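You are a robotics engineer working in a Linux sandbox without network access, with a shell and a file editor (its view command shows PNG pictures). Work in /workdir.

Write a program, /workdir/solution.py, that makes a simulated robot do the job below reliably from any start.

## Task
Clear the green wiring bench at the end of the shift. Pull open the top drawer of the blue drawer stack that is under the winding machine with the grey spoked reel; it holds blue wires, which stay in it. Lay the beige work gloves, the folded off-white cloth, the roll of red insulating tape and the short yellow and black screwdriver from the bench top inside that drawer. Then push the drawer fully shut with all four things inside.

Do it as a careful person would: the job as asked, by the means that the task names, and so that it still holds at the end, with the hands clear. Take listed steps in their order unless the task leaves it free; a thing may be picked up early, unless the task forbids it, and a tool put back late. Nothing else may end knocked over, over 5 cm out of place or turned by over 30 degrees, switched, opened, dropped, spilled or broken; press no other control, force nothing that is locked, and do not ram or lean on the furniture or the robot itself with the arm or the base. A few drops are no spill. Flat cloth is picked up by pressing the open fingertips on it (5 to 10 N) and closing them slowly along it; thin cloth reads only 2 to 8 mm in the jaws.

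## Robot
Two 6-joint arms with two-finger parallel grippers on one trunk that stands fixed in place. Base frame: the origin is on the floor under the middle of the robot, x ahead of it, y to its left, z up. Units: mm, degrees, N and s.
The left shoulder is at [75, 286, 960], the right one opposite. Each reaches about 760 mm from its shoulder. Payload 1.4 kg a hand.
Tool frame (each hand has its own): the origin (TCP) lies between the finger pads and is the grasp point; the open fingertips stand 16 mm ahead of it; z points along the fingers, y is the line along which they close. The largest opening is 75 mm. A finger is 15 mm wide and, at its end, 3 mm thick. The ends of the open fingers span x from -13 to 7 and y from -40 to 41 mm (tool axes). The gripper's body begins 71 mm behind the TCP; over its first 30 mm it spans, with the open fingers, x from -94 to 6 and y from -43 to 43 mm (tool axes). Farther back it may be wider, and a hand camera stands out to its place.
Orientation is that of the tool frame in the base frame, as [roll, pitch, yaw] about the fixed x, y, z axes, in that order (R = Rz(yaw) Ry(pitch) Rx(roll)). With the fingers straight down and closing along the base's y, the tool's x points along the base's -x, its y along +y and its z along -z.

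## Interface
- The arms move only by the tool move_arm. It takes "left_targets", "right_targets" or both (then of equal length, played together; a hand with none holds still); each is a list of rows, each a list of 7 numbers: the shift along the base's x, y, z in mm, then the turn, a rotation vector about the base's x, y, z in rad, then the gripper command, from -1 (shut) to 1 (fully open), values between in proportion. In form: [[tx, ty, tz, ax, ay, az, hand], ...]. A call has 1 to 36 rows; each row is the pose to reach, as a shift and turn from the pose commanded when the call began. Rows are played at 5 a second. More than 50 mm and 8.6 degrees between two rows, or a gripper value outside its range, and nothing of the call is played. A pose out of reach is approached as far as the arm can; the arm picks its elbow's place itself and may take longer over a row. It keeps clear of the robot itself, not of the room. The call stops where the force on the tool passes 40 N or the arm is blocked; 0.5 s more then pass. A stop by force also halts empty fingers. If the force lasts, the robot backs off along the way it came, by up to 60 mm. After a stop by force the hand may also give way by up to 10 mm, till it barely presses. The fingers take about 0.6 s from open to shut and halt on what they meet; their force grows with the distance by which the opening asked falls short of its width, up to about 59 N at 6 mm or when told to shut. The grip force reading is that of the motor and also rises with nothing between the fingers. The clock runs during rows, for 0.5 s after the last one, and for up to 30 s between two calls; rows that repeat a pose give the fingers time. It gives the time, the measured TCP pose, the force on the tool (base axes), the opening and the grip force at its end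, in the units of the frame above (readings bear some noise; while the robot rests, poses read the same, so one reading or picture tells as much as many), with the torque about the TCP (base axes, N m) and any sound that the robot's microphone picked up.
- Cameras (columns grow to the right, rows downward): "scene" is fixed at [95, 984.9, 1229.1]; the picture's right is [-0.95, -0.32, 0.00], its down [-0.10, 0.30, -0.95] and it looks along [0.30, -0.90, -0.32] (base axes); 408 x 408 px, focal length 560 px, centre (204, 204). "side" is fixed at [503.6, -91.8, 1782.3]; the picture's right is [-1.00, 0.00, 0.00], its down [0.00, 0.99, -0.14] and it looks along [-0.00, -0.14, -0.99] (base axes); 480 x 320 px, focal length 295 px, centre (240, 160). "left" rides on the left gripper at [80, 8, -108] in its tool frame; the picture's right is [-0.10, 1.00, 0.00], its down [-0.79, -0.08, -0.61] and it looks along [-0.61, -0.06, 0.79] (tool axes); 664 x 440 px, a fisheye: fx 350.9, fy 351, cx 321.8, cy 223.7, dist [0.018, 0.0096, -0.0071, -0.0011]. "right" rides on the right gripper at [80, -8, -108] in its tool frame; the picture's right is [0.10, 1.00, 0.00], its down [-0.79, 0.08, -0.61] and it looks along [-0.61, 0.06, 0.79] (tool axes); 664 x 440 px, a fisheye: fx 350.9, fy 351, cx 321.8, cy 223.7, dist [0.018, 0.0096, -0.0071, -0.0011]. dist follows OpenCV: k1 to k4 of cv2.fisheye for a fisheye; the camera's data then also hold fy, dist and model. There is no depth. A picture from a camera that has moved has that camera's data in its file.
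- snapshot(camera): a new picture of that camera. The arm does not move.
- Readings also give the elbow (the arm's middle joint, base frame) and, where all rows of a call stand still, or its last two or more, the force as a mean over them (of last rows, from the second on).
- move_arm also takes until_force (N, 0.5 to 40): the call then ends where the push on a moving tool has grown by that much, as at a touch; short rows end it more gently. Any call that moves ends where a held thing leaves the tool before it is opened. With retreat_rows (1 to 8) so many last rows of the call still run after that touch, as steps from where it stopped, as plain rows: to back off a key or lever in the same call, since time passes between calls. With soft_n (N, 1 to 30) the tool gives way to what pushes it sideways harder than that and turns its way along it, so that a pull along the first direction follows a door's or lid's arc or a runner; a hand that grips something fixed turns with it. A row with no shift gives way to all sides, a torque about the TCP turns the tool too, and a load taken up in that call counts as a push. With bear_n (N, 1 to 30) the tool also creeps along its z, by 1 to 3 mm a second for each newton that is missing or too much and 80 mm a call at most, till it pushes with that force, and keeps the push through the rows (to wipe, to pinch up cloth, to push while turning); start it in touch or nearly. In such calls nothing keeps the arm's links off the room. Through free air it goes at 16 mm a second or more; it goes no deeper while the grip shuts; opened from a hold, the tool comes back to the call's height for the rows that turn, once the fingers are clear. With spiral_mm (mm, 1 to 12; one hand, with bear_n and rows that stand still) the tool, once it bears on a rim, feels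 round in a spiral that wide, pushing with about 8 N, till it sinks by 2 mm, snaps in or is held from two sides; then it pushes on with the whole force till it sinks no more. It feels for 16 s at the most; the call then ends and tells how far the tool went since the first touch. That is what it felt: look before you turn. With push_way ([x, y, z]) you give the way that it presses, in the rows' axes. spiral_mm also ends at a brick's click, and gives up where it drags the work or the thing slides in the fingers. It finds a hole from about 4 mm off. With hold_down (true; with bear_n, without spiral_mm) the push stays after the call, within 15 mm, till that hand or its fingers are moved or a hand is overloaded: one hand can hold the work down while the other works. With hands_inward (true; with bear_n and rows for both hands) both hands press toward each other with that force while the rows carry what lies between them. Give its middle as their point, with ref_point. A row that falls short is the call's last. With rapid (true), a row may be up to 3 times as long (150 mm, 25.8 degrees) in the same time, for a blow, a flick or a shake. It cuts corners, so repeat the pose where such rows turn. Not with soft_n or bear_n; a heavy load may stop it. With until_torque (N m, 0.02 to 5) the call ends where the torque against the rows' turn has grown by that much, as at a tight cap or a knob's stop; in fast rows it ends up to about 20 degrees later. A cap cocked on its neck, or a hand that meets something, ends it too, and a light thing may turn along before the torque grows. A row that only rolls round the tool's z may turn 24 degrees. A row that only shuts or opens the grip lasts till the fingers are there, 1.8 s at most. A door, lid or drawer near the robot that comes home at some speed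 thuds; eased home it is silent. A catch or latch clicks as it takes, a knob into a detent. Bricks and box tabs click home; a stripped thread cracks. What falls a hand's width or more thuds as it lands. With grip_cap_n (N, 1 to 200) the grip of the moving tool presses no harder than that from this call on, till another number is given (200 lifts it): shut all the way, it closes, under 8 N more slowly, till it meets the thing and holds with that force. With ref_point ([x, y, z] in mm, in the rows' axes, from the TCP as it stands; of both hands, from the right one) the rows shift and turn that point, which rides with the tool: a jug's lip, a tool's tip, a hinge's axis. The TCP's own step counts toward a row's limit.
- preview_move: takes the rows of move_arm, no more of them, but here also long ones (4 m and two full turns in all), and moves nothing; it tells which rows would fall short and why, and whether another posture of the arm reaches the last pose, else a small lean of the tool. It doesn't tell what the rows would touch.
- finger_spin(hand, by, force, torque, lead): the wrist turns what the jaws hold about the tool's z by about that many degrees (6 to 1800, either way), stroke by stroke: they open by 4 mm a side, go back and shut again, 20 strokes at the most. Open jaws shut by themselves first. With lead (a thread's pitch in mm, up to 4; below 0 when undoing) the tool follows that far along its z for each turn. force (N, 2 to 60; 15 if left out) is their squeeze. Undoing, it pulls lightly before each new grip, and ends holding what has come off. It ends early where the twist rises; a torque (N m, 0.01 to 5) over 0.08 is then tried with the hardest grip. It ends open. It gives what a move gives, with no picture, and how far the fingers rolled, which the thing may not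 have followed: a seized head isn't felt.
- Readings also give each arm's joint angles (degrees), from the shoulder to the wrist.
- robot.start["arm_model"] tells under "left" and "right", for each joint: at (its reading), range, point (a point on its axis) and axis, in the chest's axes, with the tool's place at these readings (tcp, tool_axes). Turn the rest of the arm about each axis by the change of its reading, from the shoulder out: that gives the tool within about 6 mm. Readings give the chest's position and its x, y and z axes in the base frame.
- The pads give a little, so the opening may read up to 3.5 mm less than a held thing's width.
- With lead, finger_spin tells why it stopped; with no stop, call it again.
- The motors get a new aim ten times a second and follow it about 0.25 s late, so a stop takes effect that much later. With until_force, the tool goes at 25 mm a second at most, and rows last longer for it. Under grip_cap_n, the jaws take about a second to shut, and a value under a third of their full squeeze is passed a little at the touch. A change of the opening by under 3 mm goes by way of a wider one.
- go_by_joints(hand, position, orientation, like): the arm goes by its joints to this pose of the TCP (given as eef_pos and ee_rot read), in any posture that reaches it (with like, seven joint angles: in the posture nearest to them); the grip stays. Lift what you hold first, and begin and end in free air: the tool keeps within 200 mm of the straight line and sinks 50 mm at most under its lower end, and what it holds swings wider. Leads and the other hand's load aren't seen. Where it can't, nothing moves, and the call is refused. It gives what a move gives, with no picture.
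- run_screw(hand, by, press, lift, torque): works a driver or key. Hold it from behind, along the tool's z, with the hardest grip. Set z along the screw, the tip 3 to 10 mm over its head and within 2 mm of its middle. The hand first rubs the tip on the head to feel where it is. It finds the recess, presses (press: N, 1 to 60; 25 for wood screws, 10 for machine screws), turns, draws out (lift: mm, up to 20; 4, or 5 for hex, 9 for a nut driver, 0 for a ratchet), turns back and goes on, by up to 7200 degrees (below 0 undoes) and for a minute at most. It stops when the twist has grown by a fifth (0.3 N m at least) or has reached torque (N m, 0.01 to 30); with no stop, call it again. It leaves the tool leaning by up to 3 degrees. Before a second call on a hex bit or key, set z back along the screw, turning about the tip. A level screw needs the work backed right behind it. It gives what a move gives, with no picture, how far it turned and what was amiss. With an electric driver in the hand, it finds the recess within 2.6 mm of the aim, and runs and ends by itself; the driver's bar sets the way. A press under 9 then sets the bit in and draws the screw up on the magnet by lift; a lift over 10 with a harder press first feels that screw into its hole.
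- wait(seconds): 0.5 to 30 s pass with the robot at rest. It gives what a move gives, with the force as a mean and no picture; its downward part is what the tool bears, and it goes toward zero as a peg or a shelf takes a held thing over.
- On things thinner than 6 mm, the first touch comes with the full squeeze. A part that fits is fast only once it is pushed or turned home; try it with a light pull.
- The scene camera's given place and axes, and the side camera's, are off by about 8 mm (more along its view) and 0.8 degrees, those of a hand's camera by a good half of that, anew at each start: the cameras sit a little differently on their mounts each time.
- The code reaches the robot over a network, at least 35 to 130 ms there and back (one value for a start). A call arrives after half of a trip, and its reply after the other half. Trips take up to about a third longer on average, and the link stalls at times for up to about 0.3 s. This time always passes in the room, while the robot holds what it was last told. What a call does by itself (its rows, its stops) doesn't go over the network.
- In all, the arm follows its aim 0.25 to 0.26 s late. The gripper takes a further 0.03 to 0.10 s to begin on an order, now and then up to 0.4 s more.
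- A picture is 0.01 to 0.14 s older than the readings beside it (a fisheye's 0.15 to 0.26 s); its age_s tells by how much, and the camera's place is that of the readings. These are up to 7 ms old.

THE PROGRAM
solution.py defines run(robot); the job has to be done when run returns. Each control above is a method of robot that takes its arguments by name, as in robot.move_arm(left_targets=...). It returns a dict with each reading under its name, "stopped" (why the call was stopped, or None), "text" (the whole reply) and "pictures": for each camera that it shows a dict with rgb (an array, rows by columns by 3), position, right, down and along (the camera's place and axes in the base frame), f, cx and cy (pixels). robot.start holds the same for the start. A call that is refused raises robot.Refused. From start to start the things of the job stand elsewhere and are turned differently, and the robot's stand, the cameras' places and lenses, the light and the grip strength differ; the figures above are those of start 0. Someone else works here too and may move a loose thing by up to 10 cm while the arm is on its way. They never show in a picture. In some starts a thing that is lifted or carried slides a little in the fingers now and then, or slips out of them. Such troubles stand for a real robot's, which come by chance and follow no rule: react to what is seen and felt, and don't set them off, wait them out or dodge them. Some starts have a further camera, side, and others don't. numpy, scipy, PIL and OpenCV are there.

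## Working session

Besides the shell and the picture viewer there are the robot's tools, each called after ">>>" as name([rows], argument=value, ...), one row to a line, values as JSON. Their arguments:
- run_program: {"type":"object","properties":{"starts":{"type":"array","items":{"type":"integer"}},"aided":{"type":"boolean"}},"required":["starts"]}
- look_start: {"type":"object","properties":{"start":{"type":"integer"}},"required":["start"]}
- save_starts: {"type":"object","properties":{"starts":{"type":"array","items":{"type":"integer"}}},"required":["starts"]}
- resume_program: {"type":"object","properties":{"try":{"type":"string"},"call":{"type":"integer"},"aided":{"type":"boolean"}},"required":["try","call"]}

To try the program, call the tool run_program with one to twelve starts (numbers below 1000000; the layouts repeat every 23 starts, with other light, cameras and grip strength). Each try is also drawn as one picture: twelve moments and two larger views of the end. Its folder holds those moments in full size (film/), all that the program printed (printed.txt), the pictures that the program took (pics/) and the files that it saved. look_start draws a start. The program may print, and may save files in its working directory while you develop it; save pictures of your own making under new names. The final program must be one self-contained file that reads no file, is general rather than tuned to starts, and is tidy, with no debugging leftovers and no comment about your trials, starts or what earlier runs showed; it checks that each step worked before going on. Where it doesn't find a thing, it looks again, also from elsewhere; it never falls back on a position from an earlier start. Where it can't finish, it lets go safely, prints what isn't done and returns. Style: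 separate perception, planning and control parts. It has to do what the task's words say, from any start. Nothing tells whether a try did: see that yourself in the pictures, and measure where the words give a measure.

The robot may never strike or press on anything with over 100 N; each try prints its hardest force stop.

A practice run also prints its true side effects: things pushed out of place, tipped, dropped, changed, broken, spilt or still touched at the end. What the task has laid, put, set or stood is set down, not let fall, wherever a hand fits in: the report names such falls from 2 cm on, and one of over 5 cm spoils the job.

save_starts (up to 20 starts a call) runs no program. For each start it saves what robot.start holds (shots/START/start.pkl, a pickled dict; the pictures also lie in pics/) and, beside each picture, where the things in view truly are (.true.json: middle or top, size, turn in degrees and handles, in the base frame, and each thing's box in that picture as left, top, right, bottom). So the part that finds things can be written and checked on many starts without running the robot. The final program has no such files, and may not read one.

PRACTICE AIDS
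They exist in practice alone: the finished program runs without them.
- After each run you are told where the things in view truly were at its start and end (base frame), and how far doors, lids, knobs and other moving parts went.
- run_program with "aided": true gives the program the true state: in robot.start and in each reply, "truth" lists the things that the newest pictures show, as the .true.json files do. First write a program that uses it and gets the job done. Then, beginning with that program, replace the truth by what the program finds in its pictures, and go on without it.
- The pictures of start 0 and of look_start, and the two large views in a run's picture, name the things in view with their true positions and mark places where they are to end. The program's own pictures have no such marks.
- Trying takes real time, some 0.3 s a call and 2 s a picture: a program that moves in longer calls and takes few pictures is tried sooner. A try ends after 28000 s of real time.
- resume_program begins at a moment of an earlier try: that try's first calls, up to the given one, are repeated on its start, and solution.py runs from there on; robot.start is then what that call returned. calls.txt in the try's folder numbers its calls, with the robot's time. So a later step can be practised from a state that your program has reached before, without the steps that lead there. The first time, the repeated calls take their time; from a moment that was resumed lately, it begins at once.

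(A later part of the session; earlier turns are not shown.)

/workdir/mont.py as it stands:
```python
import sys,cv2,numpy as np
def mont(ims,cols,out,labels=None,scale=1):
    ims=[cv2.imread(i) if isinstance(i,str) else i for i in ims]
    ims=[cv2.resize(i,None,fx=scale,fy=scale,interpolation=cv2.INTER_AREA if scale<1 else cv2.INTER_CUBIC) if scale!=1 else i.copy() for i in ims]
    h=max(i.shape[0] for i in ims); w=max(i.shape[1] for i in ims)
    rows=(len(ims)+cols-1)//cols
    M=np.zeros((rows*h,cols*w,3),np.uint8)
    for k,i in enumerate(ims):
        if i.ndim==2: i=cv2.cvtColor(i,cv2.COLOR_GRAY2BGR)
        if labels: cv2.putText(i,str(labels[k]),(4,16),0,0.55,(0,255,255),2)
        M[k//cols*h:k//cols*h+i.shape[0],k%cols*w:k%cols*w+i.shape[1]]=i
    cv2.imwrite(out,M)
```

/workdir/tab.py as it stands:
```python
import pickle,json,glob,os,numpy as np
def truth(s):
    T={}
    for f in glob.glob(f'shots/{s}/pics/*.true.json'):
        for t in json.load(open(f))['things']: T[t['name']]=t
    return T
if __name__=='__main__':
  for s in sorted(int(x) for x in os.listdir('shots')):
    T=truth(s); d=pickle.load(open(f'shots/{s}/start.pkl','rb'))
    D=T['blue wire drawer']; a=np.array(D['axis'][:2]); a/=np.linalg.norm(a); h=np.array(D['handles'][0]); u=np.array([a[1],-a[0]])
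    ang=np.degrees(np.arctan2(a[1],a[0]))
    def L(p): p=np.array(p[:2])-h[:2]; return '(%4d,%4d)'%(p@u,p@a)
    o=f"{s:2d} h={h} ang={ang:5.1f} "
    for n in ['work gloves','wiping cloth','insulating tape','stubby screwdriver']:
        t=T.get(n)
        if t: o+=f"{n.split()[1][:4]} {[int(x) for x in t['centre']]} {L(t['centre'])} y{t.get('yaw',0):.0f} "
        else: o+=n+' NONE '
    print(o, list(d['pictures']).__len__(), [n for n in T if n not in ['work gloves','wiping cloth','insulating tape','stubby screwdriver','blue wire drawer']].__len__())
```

View /workdir/v/a.png

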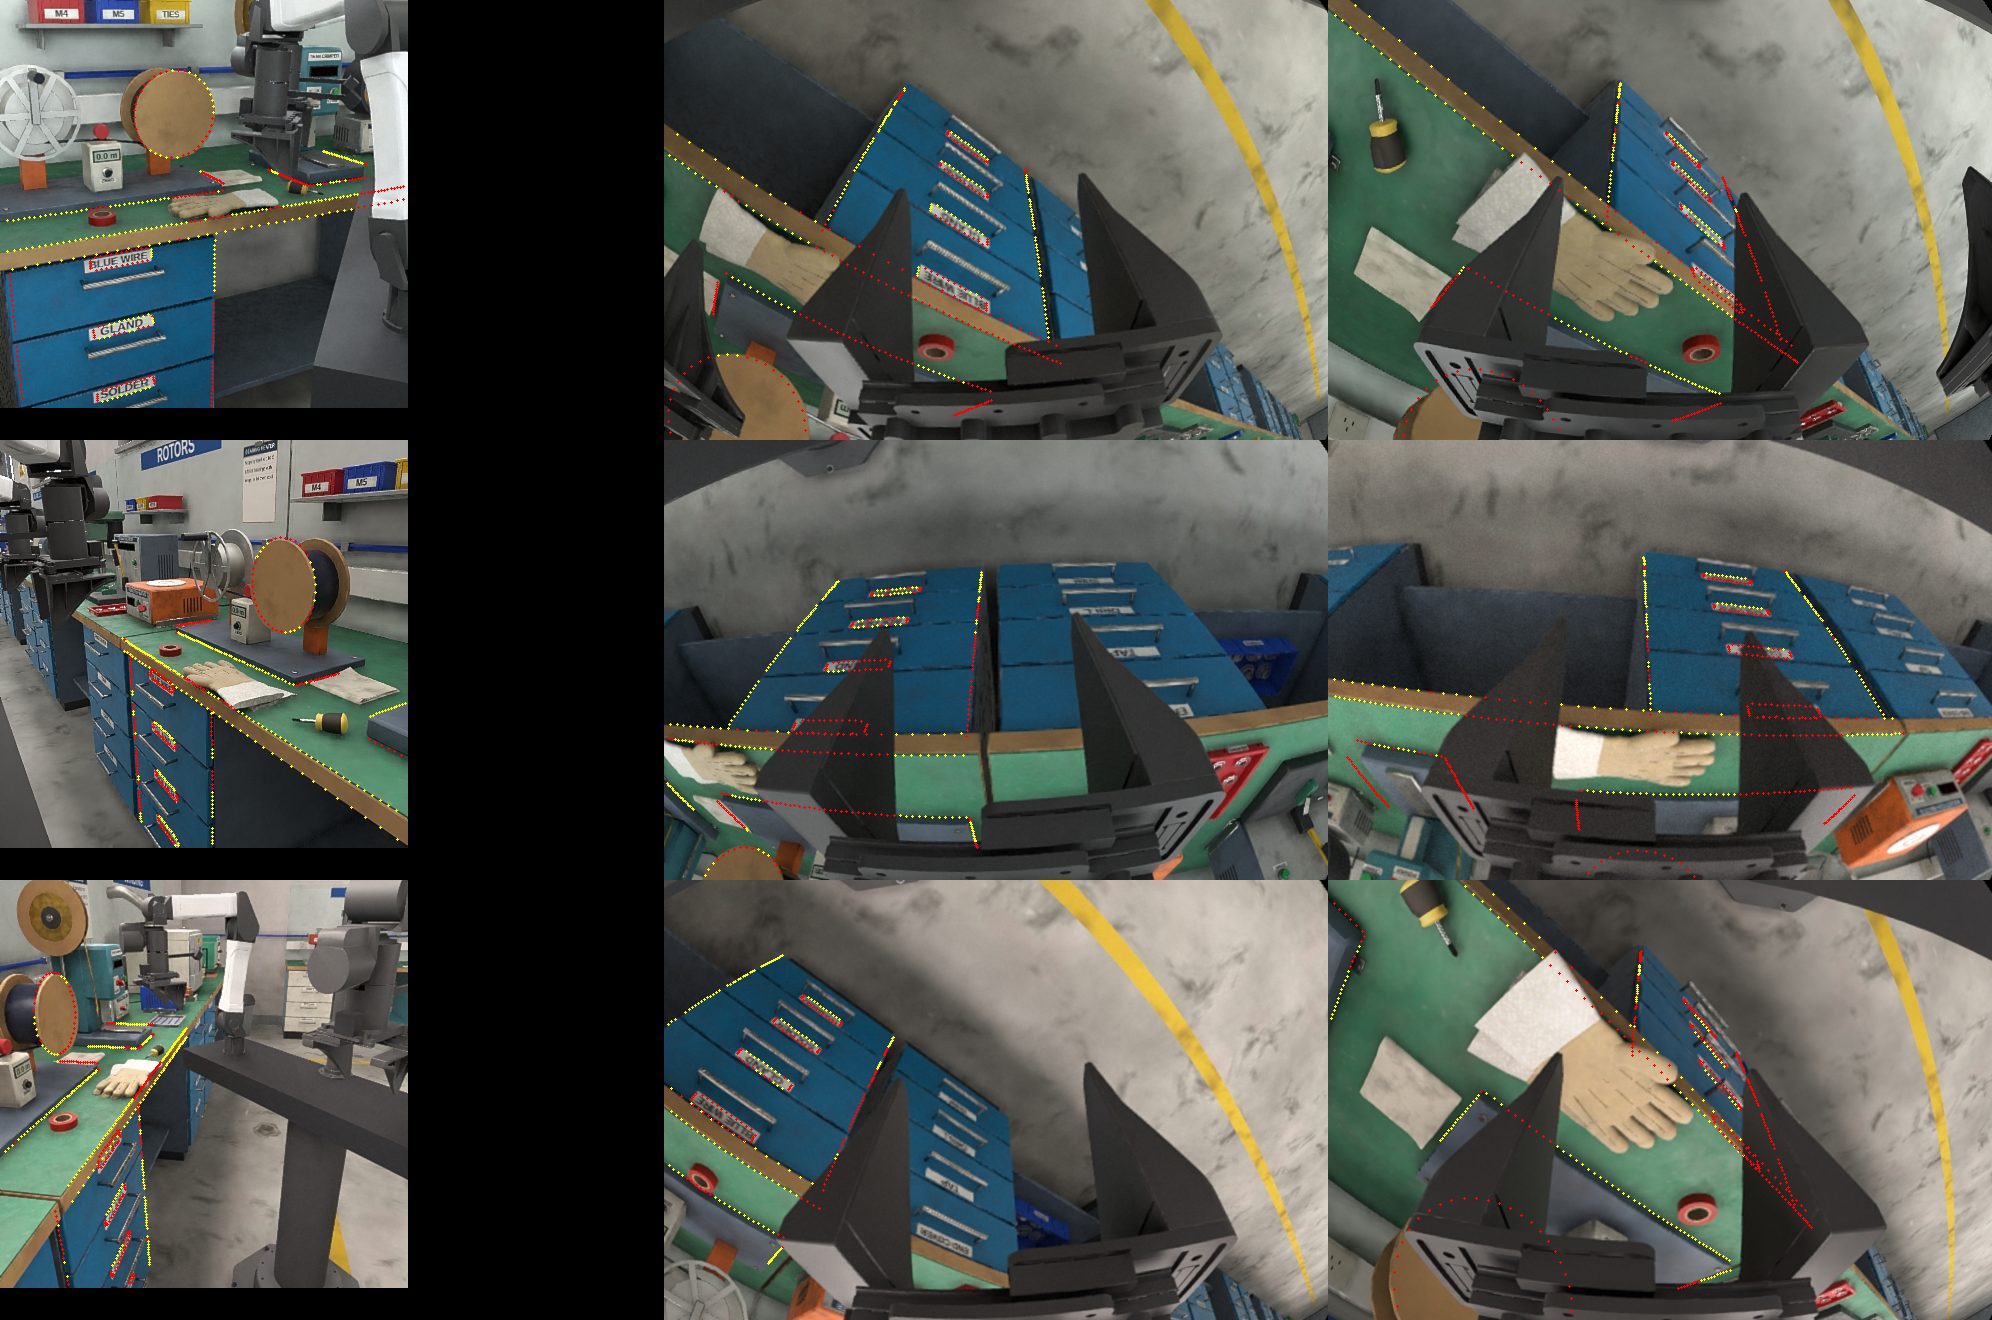

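```bash
cd /workdir; ls; ls src runs; wc -l src/*; cat src/a_head.py src/b1_picture.py
```

```text
cam.py
dv.py
e1.py
e2.py
e3.py
kin.py
mk.sh
mont.py
ov.py
pics
runs
shots
solution.py
src
start0
t1.py
t2.py
t3.py
t4.py
tab.py
v
vw.py
runs:
003_start0
004_start0
005_start0
006_start3
007_start3
008_start0
009_start0

src:
a_head.py
b1_picture.py
b2_bench.py
c_plan.py
d_control.py
x_dev.py
   90 src/a_head.py
   92 src/b1_picture.py
  167 src/b2_bench.py
  222 src/c_plan.py
   78 src/d_control.py
   50 src/x_dev.py
  699 total
"""Clear the wiring bench: open the drawer, lay four things in it, push it shut.

Parts: geometry helpers, perception, planning, control, and the job itself.
Units are mm, degrees in the constants and radians inside.

The bench frame has its origin on the floor under the middle of the shut
drawer's handle, x along the bench (to the left for one who faces it), y out of
the bench along the drawer's runners and z up.
"""
import itertools
from dataclasses import dataclass

import cv2
import numpy as np
from scipy import ndimage, optimize
from scipy.spatial.transform import Rotation

# =============================================================================
# Geometry helpers
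# =============================================================================

UP = np.array([0.0, 0.0, 1.0])


class Failure(Exception):
    """A step of the job cannot be done."""


def unit(v):
    v = np.asarray(v, float)
    return v / np.maximum(np.linalg.norm(v, axis=-1, keepdims=True), 1e-12)


def turn(vector):
    """Rotation matrix of a rotation vector."""
    return Rotation.from_rotvec(vector).as_matrix()


def turn_vector(matrix):
    return Rotation.from_matrix(matrix).as_rotvec()


def heading(angle):
    """Level unit vector(s) at an angle from the x axis."""
    angle = np.asarray(angle, float)
    return np.stack([np.cos(angle), np.sin(angle), np.zeros_like(angle)], -1)


def bearing(vector):
    return np.arctan2(vector[..., 1], vector[..., 0])


def wrap(angle):
    return (angle + np.pi) % (2 * np.pi) - np.pi


@dataclass
class Pose:
    """A frame: its origin p and its axes, the columns of R."""
    p: np.ndarray
    R: np.ndarray

    def out(self, points):
        return np.asarray(points, float) @ self.R.T + self.p

    def into(self, points):
        return (np.asarray(points, float) - self.p) @ self.R

    def __matmul__(self, other):
        return Pose(self.out(other.p), self.R @ other.R)

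    def inverse(self):
        return Pose(-self.p @ self.R, self.R.T)

    def shifted(self, shift):
        return Pose(self.p + shift, self.R)

    def toward(self, other, part):
        swing = turn_vector(other.R @ self.R.T)
        return Pose(self.p + part * (other.p - self.p), turn(part * swing) @ self.R)

    def gap(self, other):
        """Distance and angle to another pose."""
        return np.linalg.norm(other.p - self.p), np.linalg.norm(turn_vector(other.R @ self.R.T))


def level_pose(point, angle):
    return Pose(np.asarray(point, float), turn(angle * UP))


# =============================================================================
# Perception: pictures
# =============================================================================

def ramp(value, zero, one):
    return np.clip((value - zero) / (one - zero), 0, 1)


def sample(image, pixels, outside=0.0):
    """Values of an image at pixels (column, row) of any array shape."""
    flat = np.nan_to_num(pixels.reshape(-1, 2), nan=-9.0)
    values = ndimage.map_coordinates(image, flat.T[::-1], order=1, cval=outside)
    return values.reshape(pixels.shape[:-1])


class Picture:
    """A picture with its lens, its place in the base frame and its colour maps.

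    The place starts as the given one; align() corrects it. For a hand's camera,
    tool is the tool's pose as read when the picture was taken.
    """

    def __init__(self, data, tool=None):
        axes = Rotation.from_matrix(np.array([data["right"], data["down"], data["along"]]).T)
        self.given = Pose(np.array(data["position"], float), axes.as_matrix())
        self.pose = self.given
        self.tool = tool
        self.error = np.zeros(6)
        self.focal = np.array([data["f"], data.get("fy", data["f"])])
        self.middle = np.array([data["cx"], data["cy"]]) - 0.5
        self.bend = np.r_[np.array(data["dist"])[::-1], 1.0] if "dist" in data else None
        self.rgb = np.asarray(data["rgb"])
        self.maps = self.colour_maps()

    def colour_maps(self):
        """How much each pixel looks like each material, from 0 to 1."""
        rgb = cv2.GaussianBlur(self.rgb.astype(np.float32), (0, 0), 0.8) + 4
        x, y = np.log(rgb[..., 0] / rgb[..., 1]), np.log(rgb[..., 2] / rgb[..., 1])
        cast = np.array([0.0, -0.04])
        for reach in (0.16, 0.1, 0.07):
            grey = (np.hypot(x - cast[0], y - cast[1]) < reach) & (rgb[..., 1] > 25) & (rgb.max(-1) < 245)
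            if grey.sum() > 500:
                cast = np.array([np.median(x[grey]), np.median(y[grey])])
        x, y = x - cast[0], y - cast[1] - 0.04
        self.light = rgb[..., 1]
        return {
            "green": ramp(x, -0.14, -0.30) * ramp(y, -0.02, -0.14),
            "blue": ramp(x, -0.25, -0.50) * ramp(y, 0.06, 0.16),
            "wood": ramp(x - y, 0.22, 0.48) * ramp(x, -0.05, 0.05) * ramp(x, 0.55, 0.40) * ramp(y, -0.85, -0.65),
            "beige": ramp(x - y, 0.18, 0.28) * ramp(x, -0.08, 0.0) * ramp(x, 0.40, 0.28) * ramp(y, -0.70, -0.55),
            "red": ramp(x, 0.45, 0.75) * ramp(y, -0.50, -0.30),
            "yellow": ramp(y, -0.50, -0.75) * ramp(x, -0.20, -0.05) * ramp(x, 0.36, 0.26),
        }

    def placed(self, error):
        """The camera's pose after a turn about the TCP (or itself) and a shift."""
        pivot = self.given.p if self.tool is None else self.tool.p
        swing = turn(error[:3])
        return Pose(pivot + swing @ (self.given.p - pivot) + error[3:], swing @ self.given.R)

    def project(self, points, pose=None):
        """Pixels of points in the base frame; nan for those behind the lens."""
        seen = (pose or self.pose).into(points)
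        if self.bend is None:
            plane = seen[..., :2] / np.where(seen[..., 2:] > 1, seen[..., 2:], np.nan)
        else:
            radius = np.linalg.norm(seen[..., :2], axis=-1, keepdims=True) + 1e-9
            angle = np.arctan2(radius, seen[..., 2:])
            angle = np.where(angle < 1.3, angle, np.nan)
            plane = seen[..., :2] / radius * angle * np.polyval(self.bend, angle ** 2)
        return plane * self.focal + self.middle

    def rays(self, pixels):
        plane = (np.asarray(pixels, float) - self.middle) / self.focal
        if self.bend is None:
            return unit(np.concatenate([plane, np.ones_like(plane[..., :1])], -1)) @ self.pose.R.T
        radius = np.linalg.norm(plane, axis=-1, keepdims=True) + 1e-12
        angle = radius
        for _ in range(8):
            angle = radius / np.polyval(self.bend, angle ** 2)
        return np.concatenate([plane / radius * np.sin(angle), np.cos(angle)], -1) @ self.pose.R.T

    def on_level(self, pixels, height):
        """Where the rays through pixels meet a level plane."""
        rays = self.rays(pixels)
        return self.pose.p + rays * (height - self.pose.p[2]) / np.minimum(rays[..., 2:], -1e-3)

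    def shows(self, pixels, border=2):
        height, width = self.light.shape
        return np.all((pixels >= border) & (pixels < np.array([width, height]) - 1 - border), -1)
```

```bash
cd /workdir; cat src/b2_bench.py dv.py t4.py
```

```text
# =============================================================================
# Perception: the bench, from the edges of its fixed parts
# =============================================================================

DIM = dict(edge=-20.0, under=762.0, front=-38.0, half=230.0, top=752.0, pitch=165.0, lab_half=70.0, lab_top=748.0,
           lab_low=718.0, p_right=-345.0, p_left=222.0, p_front=-200.0, p_back=-440.0, p_top=820.0,
           c_left=-578.0, c_right=-785.0, c_front=-140.0, c_back=-440.0, c_top=838.0, s_x=-228.0, s_y=-252.0, s_z=1000.0, s_r=110.0)


def fixed_edges(drawn):
    """Points on the borders between materials, in the bench frame.

    Each comes with the normal of the face that it borders, the way out of that
    face, the step to the edge that shows instead from the outer side, and the
    material that is inside (or, with a sign of -1, outside).
    """
    D = DIM
    X, Y, Z = np.eye(3)
    edges = []

    def line(a, b, face, out, material, sign=1, step=(0, 0, 0), spacing=12):
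        count = int(np.linalg.norm(np.subtract(b, a)) / spacing) + 1 if not COUNTS.get('fix') else COUNTS['list'][len(lines)]
        lines.append(count)
        for part in (np.arange(count) + 0.5) / count:
            edges.append((np.add(a, part * np.subtract(b, a)), face, out, step, material, sign))
    lines = []
    line((-900, D['edge'], 800), (240, D['edge'], 800), Z, Y, "green")
    line((-900, D['edge'], D['under']), (240, D['edge'], D['under']), Y, -Z, "wood", spacing=24)
    for left, right, back, front, top in ((D['p_left'], D['p_right'], D['p_back'], D['p_front'], D['p_top']),
                                          (D['c_left'], D['c_right'], D['c_back'], D['c_front'], D['c_top'])):
        foot = (0, 0, 800 - top)
        line((left, front, top), (right, front, top), Z, Y, "green", -1, foot)
        line((left, front, top), (left, back + 100, top), Z, X, "green", -1, foot, 8)
        line((right, front, top), (right, back + 100, top), Z, -X, "green", -1, foot, 8)
    for level in range(1 if drawn else 4):
        y, drop = D['front'] + drawn, level * D['pitch']
        for side in (-1, 1):
            x = side * D['half']
            line((x, y, D['top'] - drop - 10), (x, y, D['top'] - drop - 150), Y, side * X, "blue", 1, (0, -18, 0))
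            x = side * D['lab_half']
            line((x, y, D['lab_top'] - drop - 4), (x, y, D['lab_low'] - drop + 4), Y, side * X, "blue", -1, spacing=6)
        for z, out in ((D['lab_top'], Z), (D['lab_low'], -Z)):
            line((-64, y, z - drop), (64, y, z - drop), Y, out, "blue", -1)
    for angle in np.arange(0, 2 * np.pi, 0.15):
        out = np.cos(angle) * X + np.sin(angle) * Z
        edges.append(((D['s_x'], D['s_y'], D['s_z']) + D['s_r'] * out, Y, out, (0, 0, 0), "wood", 1))
    COUNTS['list'] = lines
    return [np.array(column) for column in zip(*edges)]
COUNTS = {}

def guess_bench(pictures):
    """The bench's pose to a few centimetres, by trying all against patches of colour."""
    def patch(xs, ys, zs, material, sign):
        return np.array(list(itertools.product(xs, ys, zs)), float), material, sign

    along = np.arange(-800, 250, 100)
    patches = [patch(along, [-50, -110], [800], "green", 1), patch(along, [10, 50], [800], "green", -1),
               patch([-300, -200, -100, 0, 100, 190, -620, -720], [-225], [820], "green", -1),
               patch([-400, -470, -540], [-190, -420], [800], "green", 1),
               patch([-190, -120, 120, 190], [-38], [700, 600, 500], "blue", 1),
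               patch([-270, -350, -450], [-38], [700, 600, 500], "blue", -1),
               patch([-290, -228, -166], [-252], [940, 1000, 1060], "wood", 1)]
    maps = [{name: cv2.GaussianBlur(picture.maps[name], (0, 0), 2 if picture.tool is None else 8)
             for name in ("green", "blue", "wood")} for picture in pictures]

    def scores(places):
        total = np.zeros(len(places))
        cos, sin = np.cos(places[:, 2:]), np.sin(places[:, 2:])
        for points, material, sign in patches:
            x, y, z = points.T
            world = np.stack([places[:, :1] + cos * x - sin * y, places[:, 1:2] + sin * x + cos * y, z + 0 * cos], -1)
            for picture, colours in zip(pictures, maps):
                seen = sample(colours[material], picture.project(world), 0.0)
                total += sign * seen.sum(1) * (1.0 if picture.tool is None else 0.5)
        return total

    places = np.array(list(itertools.product(np.arange(100, 900, 50), np.arange(-700, 701, 50),
                                             np.radians(np.arange(-20, 201, 7.5)))))
    in_front = np.sin(places[:, 2]) * places[:, 0] - np.cos(places[:, 2]) * places[:, 1]
    places = places[(in_front > 200) & (np.hypot(places[:, 0], places[:, 1]) < 950)]
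    around = np.array(list(itertools.product((-1, 0, 1), repeat=3)))
    for keep, scale in ((40, 0.5), (10, 0.25), (4, 0.12), (1, 0.0)):
        places = places[np.argsort(-scores(places))[:keep]]
        places = np.unique((places[:, None] + around * scale * np.array([50, 50, 0.13])).reshape(-1, 3), axis=0)
    return level_pose([*places[0, :2], 0], places[0, 2])


def edge_responses(picture, bench, edges, reach):
    """The edge points in view, their normals in the picture, and how much
    like the expected border the picture looks at each offset along these."""
    points, faces, outs, steps, materials, signs = edges
    view = bench.into(picture.pose.p) - points
    points = points + steps * (np.sum(view * outs, 1) > 0)[:, None]
    world = bench.out(points)
    pixels = picture.project(world)
    along = unit(picture.project(bench.out(points + np.cross(faces, outs))) - pixels)
    normals = np.stack([along[:, 1], -along[:, 0]], 1)
    normals *= np.sign(np.sum((picture.project(bench.out(points + outs)) - pixels) * normals, 1))[:, None]
    keep = np.flatnonzero(picture.shows(pixels) & (np.sum(unit(view) * faces, 1) > 0.08))
    offsets = np.arange(-reach - 3, reach + 3.1)
    profiles = np.zeros((len(keep), len(offsets)))
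    for material in set(materials[keep]):
        mine = materials[keep] == material
        spots = pixels[keep[mine], None] + offsets[:, None] * normals[keep[mine], None]
        profiles[mine] = sample(picture.maps[material], spots, np.nan) * signs[keep[mine], None]
    kernel = np.array([0.25, 0.35, 0.4, 0, -0.4, -0.35, -0.25])
    responses = np.nan_to_num(ndimage.correlate1d(profiles, kernel, axis=1)[:, 3:-3]).clip(0)
    return points[keep], pixels[keep], normals[keep], responses, keep


def nudged(bench, change):
    return level_pose(bench.p + [*change[:2], 0], bearing(bench.R[:, 0]) + change[2])


def edge_jacobian(picture, bench, points, pixels, normals):
    """How the edge points move along their normals with the bench's pose and the camera's error."""
    steps = np.array([0.5, 0.5, 1e-3, 1e-3, 1e-3, 1e-3, 0.5, 0.5, 0.5])
    moved = [picture.project(nudged(bench, step[:3]).out(points), picture.placed(picture.error + step[3:]))
             for step in np.diag(steps)]
    return np.nan_to_num(np.sum((np.array(moved) - pixels) * normals, -1).T / steps)


def align(pictures, bench, drawn=0.0, bench_known=True):
    """Correct the cameras' poses, and the bench's, until the fixed edges fit the pictures.

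    Returns the bench's pose. Each picture gets the number of edge points that fit.
    """
    edges = fixed_edges(drawn)
    for picture in pictures:
        points, pixels, normals, responses, _ = edge_responses(picture, bench, edges, 70)
        turns = np.radians(np.array(list(itertools.product(np.arange(-8, 8.1, 1.0), repeat=3))))
        turns *= 1.0 if picture.tool is not None else 0.5
        shifts = turns @ edge_jacobian(picture, bench, points, pixels, normals)[:, 3:6].T
        blurred = ndimage.gaussian_filter1d(responses, 4.0 if picture.tool is not None else 2.5, axis=1)
        votes = blurred[np.arange(len(points)), np.clip(np.rint(shifts).astype(int) + 70, 0, 140)].sum(1)
        best = np.argmax(votes * np.exp(-np.sum(turns ** 2, 1) / 0.08))
        picture.error = picture.error + np.r_[turns[best], 0, 0, 0]
        picture.pose = picture.placed(picture.error)
    for reach in (16, 12, 9, 6, 4, 3, 3):
        size = 3 + 6 * len(pictures)
        normal, pull = np.zeros((size, size)), np.zeros(size)
        normal[:3, :3] = np.diag(np.array([100.0, 100.0, 0.3]) ** -2) * (1e12 if bench_known else 1)
        for index, picture in enumerate(pictures):
            points, pixels, normals, responses, keep = edge_responses(picture, bench, edges, reach)
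            offsets = np.arange(-reach, reach + 1)
            peak = np.argmax(responses * np.exp(-0.5 * (offsets / reach) ** 2), 1)
            near = responses ** 2 * (np.abs(offsets - offsets[peak, None]) <= 2)
            misses = near @ offsets / (near.sum(1) + 1e-9)
            strong = responses[np.arange(len(peak)), peak] > 0.4
            weights = strong / (1 + (2.5 * misses / reach) ** 2) ** 2 / 2.5 ** 2
            picture.fit = int(np.sum(strong & (np.abs(misses) < 1.5)))
            picture.dbg = keep, pixels + misses[:, None] * normals, normals, weights, pixels
            jacobian = edge_jacobian(picture, bench, points, pixels, normals)
            mine = np.r_[0:3, 3 + 6 * index:9 + 6 * index]
            normal[np.ix_(mine, mine)] += jacobian.T @ (jacobian * weights[:, None])
            pull[mine] += jacobian.T @ (weights * misses)
            spread = np.repeat([0.015, 9.0] if picture.tool is None else [0.05, 5.0], 3)
            normal[mine[3:], mine[3:]] += spread ** -2
            pull[mine[3:]] -= picture.error * spread ** -2
        change = np.linalg.solve(normal, pull)
        bench = nudged(bench, change[:3])
        for picture, own in zip(pictures, change[3:].reshape(-1, 6)):
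            picture.error = picture.error + own
            picture.pose = picture.placed(picture.error)
    return bench


import glob,os
for f in ['a_head','b1_picture','b2_bench','b3_things','c_plan']:
    if os.path.exists(f'/workdir/src/{f}.py'): exec(open(f'/workdir/src/{f}.py').read())
import pickle,time,json
from tab import truth
from mont import mont
np.set_printoptions(precision=1,suppress=True,linewidth=180)
def load(s): return pickle.load(open(f'/workdir/shots/{s}/start.pkl','rb'))
def tb(D):
    a=unit(D['axis']); h=np.array(D['handles'][0])-a*D['now']; h[2]=0
    return Pose(h,np.array([[a[1],-a[0],0],a,UP]).T)
def tbench(s): return tb(truth(s%23)['blue wire drawer'])
def tool(d,h): return Pose(np.array(d[h+'_eef_pos']),Rotation.from_euler('xyz',d[h+'_ee_rot'],degrees=True).as_matrix()) if h in('left','right') else None
def pics(s):
    d=load(s); return {n:Picture(p,tool(d,n)) for n,p in d['pictures'].items()}
def dbg(p):
    im=p.rgb[...,::-1].copy()
    k,m,n,w,px=p.dbg
    for q,ww in zip(px,w): cv2.circle(im,tuple(np.rint(q).astype(int)),1,(0,255,255) if ww>0.05 else (0,0,255),-1)
    return im
def benerr(b,t): return np.r_[t.into(b.p)[:2],np.degrees(wrap(bearing(b.R[:,0])-bearing(t.R[:,0])))]
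from dv import *
ims=[]
for s in range(40):
    P=pics(s); t=tbench(s); t0=time.time()
    use=[P[n] for n in ('scene','left','right')]
    g=guess_bench(use); t1=time.time()
    b=align(use,g,bench_known=False)
    print(s,benerr(g,t),benerr(b,t),[p.fit for p in use],np.degrees(P['left'].error[:3]),P['left'].error[3:],np.degrees(P['right'].error[:3]),P['right'].error[3:],'%.1f %.1f'%(t1-t0,time.time()-t1))
    if s in (0,2,8): ims+=[dbg(p) for p in use]
mont(ims,3,'v/a.png')
```

```bash
cd /workdir; cat src/c_plan.py src/d_control.py src/x_dev.py mk.sh
```

```text
# =============================================================================
# Planning
# =============================================================================

class Arm:
    """Closed-form kinematics of one arm, for many postures at once.

    A posture holds: the heading of the arm's plane, the slope of the upper arm,
    the bends of elbow and wrist, the wrist's swing out of the plane, the roll.
    """

    def __init__(self, start, side):
        model = start["arm_model"][side]
        chest = Pose(np.array(start["chest position"]), np.array(start["chest axes"]).T)
        moving = [i for i, axis in enumerate(model["axis"]) if np.any(axis)]
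        points = chest.out(np.array(model["point"])[moving])
        axes = unit(np.array(model["axis"])[moving] @ chest.R.T)
        tool = Pose(chest.out(model["tcp"]), chest.R @ np.array(model["tool_axes"]).T)
        centre = points[5] + axes[5] * ((points[4] - points[5]) @ axes[5])
        self.base = np.array([*points[0][:2], points[1][2]])
        self.offset = np.linalg.norm(points[1] - self.base)
        self.links = np.linalg.norm(np.diff([*points[1:4], centre], axis=0), axis=1)
        self.centre = tool.into(centre)
        now = self.postures(tool.p, tool.R)[0]
        frames = self.frames(now)
        own_axes = [UP, -frames["across"], frames["across"], frames["across"],
                    frames["swing"], tool.R[:, 2]]
        signs = np.sign(np.sum(axes * own_axes, axis=1))
        travel = np.array(model["range"])[moving] - np.array(model["at"])[moving, None]
        self.limits = np.sort(now[:, None] + np.radians(travel) * signs[:, None], axis=1)
        self.limits[2, 0] = 0.0

    def frames(self, q):
        """Joint points and tool pose of postures q."""
        q = np.asarray(q, float)
        out = heading(q[..., 0])
        across = np.cross(UP, out)
        slopes = q[..., 1:2] - np.cumsum(np.concatenate([0 * q[..., :1], q[..., 2:4]], -1), -1)
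        ways = np.cos(slopes)[..., None] * out[..., None, :] + np.sin(slopes)[..., None] * UP
        shoulder = self.base + self.offset * out
        chain = shoulder[..., None, :] + np.cumsum(ways * self.links[:, None], -2)
        swing = np.cross(ways[..., 2, :], across)
        z = np.cos(q[..., 4:5]) * ways[..., 2, :] + np.sin(q[..., 4:5]) * across
        x = -np.cos(q[..., 5:]) * swing - np.sin(q[..., 5:]) * np.cross(z, swing)
        R = np.stack([x, np.cross(z, x), z], -1)
        return dict(shoulder=shoulder, elbow=chain[..., 0, :], wrist=chain[..., 1, :],
                    centre=chain[..., 2, :], across=across, swing=swing,
                    p=chain[..., 2, :] - R @ self.centre, R=R)

    def pose(self, q):
        frames = self.frames(q)
        return Pose(frames["p"], frames["R"])

    def postures(self, p, R):
        """Postures for tool poses, and the spare reach (below 0: too far)."""
        centre = p + R @ self.centre - self.base
        yaw = bearing(centre)
        out = heading(yaw)
        across = np.cross(UP, out)
        x, z = np.broadcast_to(R[..., 0], centre.shape), np.broadcast_to(R[..., 2], centre.shape)
        sideways = np.clip(np.sum(z * across, -1), -1, 1)
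        way = unit(z - sideways[..., None] * across)
        wrist = centre - self.links[2] * way - self.offset * out
        r, h = np.sum(wrist * out, -1), wrist[..., 2]
        upper, fore = self.links[:2]
        bend = np.arccos(np.clip((r * r + h * h - upper ** 2 - fore ** 2) / (2 * upper * fore), -1, 1))
        slope = np.arctan2(h, r) + np.arctan2(fore * np.sin(bend), upper + fore * np.cos(bend))
        pitch = wrap(slope - bend - np.arctan2(way[..., 2], np.sum(way * out, -1)))
        swing = np.cross(way, across)
        roll = np.arctan2(-np.sum(x * np.cross(z, swing), -1), -np.sum(x * swing, -1))
        q = np.stack([yaw, slope, bend, pitch, np.arcsin(sideways), roll], -1)
        return q, upper + fore - np.hypot(r, h)

    def posture(self, pose):
        return self.postures(pose.p, pose.R)[0]

    def joint_room(self, q):
        """The least angle to a joint's end; the straight elbow does not count as one."""
        room = np.minimum(q - self.limits[:, 0], self.limits[:, 1] - q)
        room[..., 2] = self.limits[2, 1] - q[..., 2]
        return room.min(-1)

    def balls(self, q, opening=75.0, load=None):
        """Balls (x, y, z, radius) that cover the arm, the hand and what it holds."""
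        f = self.frames(q)
        parts = [(f["shoulder"] + k * (f["elbow"] - f["shoulder"]), 48) for k in (0.5, 0.75, 1)]
        rise = np.cross(unit(f["wrist"] - f["elbow"]), f["across"])
        parts += [(f["elbow"] + k * (f["wrist"] - f["elbow"]) + 45 * (1 - k) ** 0.5 * rise, 42)
                  for k in (0.15, 0.4, 0.6, 0.8, 1)]
        parts += [(f["centre"], 42), (f["centre"] + 40 * f["swing"], 38)]
        arm = np.stack([np.concatenate([c, np.full_like(c[..., :1], r)], -1) for c, r in parts], -2)
        hand = hand_balls(opening) if load is None else np.vstack([hand_balls(opening), load])
        centres = f["p"][..., None, :] + hand[:, :3] @ np.swapaxes(f["R"], -1, -2)
        radii = np.broadcast_to(hand[:, 3:], centres[..., :1].shape)
        return np.concatenate([arm, np.concatenate([centres, radii], -1)], -2)


def hand_balls(opening):
    """Balls in the tool frame that cover gripper and camera; the fingertips come last."""
    body = [(x, y, -84, 14) for x in (-82, -44, -6) for y in (-31, 0, 31)]
    body += [(-44, 0, -120, 38), (88, 0, -116, 22), (50, 0, -118, 12), (15, 0, -120, 12)]
    finger = [(-70, 12, -68, 11), (-40, 14, -60, 14), (-8, 14, -60, 14), (-22, 9, -38, 12),
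              (-4, 9, -32, 10), (-4, 5, -10, 8), (-2, 2, 12, 4)]
    return np.array(body + [(x, side * (opening / 2 + y), z, r)
                            for x, y, z, r in finger for side in (-1, 1)], float)


def box_distance(points, box):
    low, high = np.array(box[0::2], float), np.array(box[1::2], float)
    beyond = np.maximum(low - points, points - high)
    return np.linalg.norm(np.maximum(beyond, 0), axis=-1) + np.minimum(beyond.max(-1), 0)


def reel_distance(points, reel):
    x, z, radius, back, front = reel
    beyond = np.stack([np.hypot(points[..., 0] - x, points[..., 2] - z) - radius,
                       np.maximum(back - points[..., 1], points[..., 1] - front)], -1)
    return np.linalg.norm(np.maximum(beyond, 0), axis=-1) + np.minimum(beyond.max(-1), 0)


class Room:
    """What the arms have to keep clear of. Boxes are x, x, y, y, z, z."""
    TRUNK = [(-130, 130, -440, 440, 815, 880), (-70, 70, -70, 70, 0, 815), (-95, -35, -30, 30, 880, 2000)]
    FURNITURE = [(-1600, 1200, -750, -20, 765, 800),     # bench top
                 (-235, 800, -700, -35, 0, 765),         # drawer stacks
                 (-95, 95, -35, 8, 0, 545)]              # handles of the lower drawers
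    MACHINES = [(-345, 222, -440, -200, 800, 820),       # winder: plate
                (-90, 0, -355, -262, 820, 965),          # winder: counter
                (95, 165, -280, -185, 1040, 1110),       # winder: crank
                (-785, -575, -440, -140, 800, 840),      # crimper: plate
                (-745, -615, -440, -320, 840, 1140),     # crimper: column
                (-745, -615, -440, -165, 940, 1140),     # crimper: head
                (-665, -595, -540, -270, 1120, 1400),    # crimper: reel
                (310, 620, -480, -130, 800, 930)]        # heater on the next bench
    REELS = [(-228, 1000, 112, -385, -258), (125, 1000, 108, -385, -270)]

    def __init__(self, bench):
        self.bench = bench
        self.drawn = 0.0            # how far the drawer is out
        self.things = {}            # loose things on the bench, as boxes
        self.other_arm = np.zeros((0, 4))

    def drawer_boxes(self):
        front = self.drawn - 35
        return [(-230, 230, front - 20, front, 595, 762), (-92, 92, front, front + 42, 690, 708),
                (-225, -205, -60, front, 595, 740), (205, 225, -60, front, 595, 740),
                (-225, 225, -60, front, 595, 612)]

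    def distances(self, balls, drawer=True):
        """For each ball, the gap to the nearest obstacle."""
        points = balls[..., :3]
        local = self.bench.into(points)
        boxes = self.FURNITURE + self.MACHINES + list(self.things.values())
        boxes += self.drawer_boxes() if drawer else []
        gaps = [box_distance(local, box) for box in boxes]
        gaps += [reel_distance(local, reel) for reel in self.REELS]
        gaps += [box_distance(points, box) for box in self.TRUNK]
        gaps += [np.linalg.norm(points - ball[:3], axis=-1) - ball[3] for ball in self.other_arm]
        return np.min(gaps, 0) - balls[..., 3]

    def clearance(self, arm, q, opening=75.0, load=None):
        """For each posture, the least gap to the room and from the hand to its own upper arm."""
        balls = arm.balls(q, opening, load)
        upper, hand = balls[..., :3, None, :], balls[..., None, 10:, :]
        own = np.linalg.norm(upper[..., :3] - hand[..., :3], axis=-1) - upper[..., 3] - hand[..., 3]
        return np.minimum(self.distances(balls).min(-1), own.min((-1, -2)) + 15)


JOINT_WEIGHTS = np.array([500.0, 450.0, 400.0, 260.0, 200.0, 140.0])    # mm of travel for a radian


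def travel(a, b):
    return np.linalg.norm((b - a) * JOINT_WEIGHTS, axis=-1)


def between(a, b, step=15.0):
    return np.linspace(a, b, int(travel(a, b) / step) + 2)


def find_route(room, arm, start, goal, opening=75.0, load=None, margin=35.0):
    """Postures that lead from start to goal through free air, or None."""
    ends = np.array([start, goal])
    end_gaps = room.clearance(arm, ends, opening, load)

    def free(q):
        near_ends = end_gaps - 3 + 0.15 * travel(q[:, None], ends)
        return room.clearance(arm, q, opening, load) >= np.minimum(margin, near_ends.min(1))

    def linked(a, b):
        return free(between(a, b)).all()

    if linked(start, goal):
        return [start, goal]
    rng = np.random.default_rng(0)
    for spread in (100, 200, 320):
        nodes = start + rng.random((240, 1)) * (goal - start)
        nodes = nodes + rng.normal(size=nodes.shape) * spread / JOINT_WEIGHTS * [1, 1, 1, 0.6, 0.25, 0.3]
        nodes = nodes[(arm.joint_room(nodes) > 0.06) & (nodes[:, 2] > 0.25)]
        nodes = nodes[free(nodes)]
        nodes = nodes[np.argsort(travel(start, nodes) + travel(nodes, goal))][:60]
        firsts, lasts = [], []
        for node in nodes:
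            from_start, to_goal = linked(start, node), linked(node, goal)
            if from_start and to_goal:
                return [start, node, goal]
            firsts += [node] * int(from_start)
            lasts += [node] * int(to_goal)
        pairs = sorted(itertools.product(firsts, lasts),
                       key=lambda n: travel(start, n[0]) + travel(*n) + travel(n[1], goal))
        for first, last in pairs[:60]:
            if linked(first, last):
                return [start, first, last, goal]
    return None


def tool_axes(way, closing):
    """Orientation with the fingers along one direction, closing as near as can be along another."""
    z = unit(way)
    y = unit(closing - z * np.sum(closing * z, -1, keepdims=True))
    return np.stack([np.cross(y, z), y, np.broadcast_to(z, y.shape)], -1)


# =============================================================================
# Control
# =============================================================================

class Hand:
    """One arm with its gripper and camera."""
    MAX_ROWS = 36

    def __init__(self, robot, side):
        self.robot, self.side = robot, side
        self.arm = Arm(robot.start, side)
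        self.grip = 1.0
        self.load = None
        self.note(robot.start)
        self.aim = self.pose

    def note(self, reply):
        self.reply = reply
        rotation = Rotation.from_euler("xyz", reply[f"{self.side}_ee_rot"], degrees=True)
        self.pose = Pose(np.array(reply[f"{self.side}_eef_pos"]), rotation.as_matrix())
        self.opening = reply[f"{self.side}_opening"]
        self.force = np.array(reply.get(f"{self.side}_mean force", reply[f"{self.side}_ft_force"]))

    @property
    def posture(self):
        return self.arm.posture(self.pose)

    def play(self, poses, grips=None, **options):
        """Run through poses, a row each. Returns why it stopped early, or None."""
        grips = [self.grip] * len(poses) if grips is None else grips
        for first in range(0, len(poses), self.MAX_ROWS):
            part = slice(first, first + self.MAX_ROWS)
            rows = [[*(pose.p - self.aim.p), *turn_vector(pose.R @ self.aim.R.T), grip]
                    for pose, grip in zip(poses[part], grips[part])]
            reply = self.robot.move_arm(**{f"{self.side}_targets": np.round(rows, 5).tolist()}, **options)
            self.note(reply)
            self.aim, self.grip = poses[part][-1], grips[part][-1]
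            log(self, options)
            short = any("out of reach" in key for key in reply)
            if reply["stopped"] or short:
                self.aim = self.pose
                return reply["stopped"] or "out of reach"
        return None

    def line(self, goal, step=20.0, **options):
        distance, angle = self.aim.gap(goal)
        count = int(max(distance / step, angle / 0.09)) + 1
        return self.play([self.aim.toward(goal, (i + 1) / count) for i in range(count)], **options)

    def shift(self, shift, step=20.0, **options):
        return self.line(self.aim.shifted(shift), step, **options)

    def follow(self, route, step=35.0):
        """Go along a route of postures, easing in and out."""
        q = np.vstack([between(a, b, 3.0) for a, b in zip(route, route[1:])])
        f = self.arm.frames(q)
        turns = np.linalg.norm(turn_vector(f["R"][1:] @ np.swapaxes(f["R"][:-1], 1, 2)), axis=1)
        cost = np.r_[0, np.cumsum(np.maximum(np.linalg.norm(np.diff(f["p"], axis=0), axis=1) / step, turns / 0.11))]
        speeds = np.ones(int(cost[-1]) + 2)
        speeds[[0, -1]] = 0.5
        marks = np.searchsorted(cost, np.cumsum(speeds) / speeds.sum() * cost[-1]).clip(0, len(q) - 1)
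        self.aim = self.arm.pose(route[0])
        return self.play([Pose(f["p"][i], f["R"][i]) for i in marks])

    def settle(self, goal, tolerance=1.5, tries=2):
        """Take up what the soft joints leave between the aim and the reading."""
        for _ in range(tries):
            distance, angle = self.pose.gap(goal)
            if distance < tolerance and angle < 0.02:
                break
            self.aim = self.pose
            self.line(goal)
        self.aim = goal

    def open_to(self, width, rows=3, **options):
        return self.play([self.aim] * rows, [float(np.clip(width / 37.5 - 1, -1, 1))] * rows, **options)


import pickle
np.set_printoptions(precision=1, suppress=True, linewidth=200)
REC=[]
QUIET=[0]
def log(h, options):
    if QUIET[0]: return
    r=h.reply
    ex={k:v for k,v in r.items() if not k.startswith(('left_','right_','chest')) and k not in ('text','truth','pictures','clock','stopped') and 'allow' not in k}
    print(f"  [{r['clock']:.1f}] {h.side[0]} p={h.pose.p} err={h.pose.p-h.aim.p} rot={np.degrees(turn_vector(h.pose.R@h.aim.R.T))} F={h.force} o={h.opening} g={r[h.side+'_grasp_force']}",options or '',(r['stopped'] or '')[:70],{k:v for k,v in ex.items() if 'stop' not in k} or '')
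def T(r,name):
    for t in r['truth']:
        if name in t['name']: return t
def true_bench(r):
    D=T(r,'drawer'); a=unit(D['axis']); h=np.array(D['handles'][0])-a*D['now']; h[2]=0
    return Pose(h,np.array([[a[1],-a[0],0],a,UP]).T)
def snap(robot,h,tag='',cam=None):
    r=robot.snapshot(camera=cam or h.side)
    REC.append(dict(tag=tag,cam=cam or h.side,pic=r['pictures'][cam or h.side],truth=r.get('truth'),read={k:v for k,v in h.reply.items() if k not in('pictures','truth','text')}))
    return r
def save():
    pickle.dump(REC,open('rec.pkl','wb'))
def goto(room,h,other,pose,margin=35):
    room.other_arm=other.arm.balls(other.posture)
    q,sp=h.arm.postures(pose.p,pose.R)
    assert sp>0 and h.arm.joint_room(q)>0,(sp,np.degrees(q))
    route=find_route(room,h.arm,h.posture,q,h.opening,h.load,margin)
    assert route is not None
    s=h.follow(route); h.settle(pose,3,1); return s
def park(h):
    s=1 if h.side=='left' else -1
    return h.arm.pose(np.radians([70 if s>0 else -10,105,100,85,0,0]))
def down_pose(h,p,tilt,roll):
    """tool tilted outward by tilt, rolled (deg)"""
    q=np.array([bearing(p-h.arm.base),0,0,np.radians(90-tilt),0,np.radians(roll)])
    for _ in range(4):
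        P=h.arm.pose(q); q[0]=bearing(p+P.R@h.arm.centre-h.arm.base)
    return Pose(np.array(p,float),h.arm.pose(q).R)
def slope(a,t): return -a*np.cos(np.radians(t))-UP*np.sin(np.radians(t))
def open_drawer(room,L,R,D=370):
    B=room.bench; a=B.R[:,1]; QUIET[0]=1
    way=slope(a,25); G=Pose(B.out([0,0,699]),tool_axes(way,-UP))
    goto(room,L,R,G.shifted(-way*60)); L.open_to(55); L.line(G,8); L.settle(G); L.open_to(0,4,grip_cap_n=30)
    QUIET[0]=0
    L.line(Pose(B.out([0,D+8,699]),tool_axes(slope(a,35),-UP)),14)
    L.open_to(55,grip_cap_n=200); L.shift(-slope(a,50)*50); room.drawn=T(L.reply,'drawer')['now']; print('drawn',room.drawn)
def show(h,B,name):
    t=T(h.reply,name)
    if not t: print('   no',name); return
    if name=='cloth': print('   cloth',B.into(t['centre']),t['top_z'],t['lies_open'],B.into(t['corners']).round().tolist(),B.into(t['own_corners']).round().tolist())
    else: print('   ',name,B.into(t['centre']),t['yaw'],t['tilt'],t['foot_top_z'])
cat src/a_head.py src/c_plan.py src/d_control.py src/x_dev.py $1 > solution.py
```

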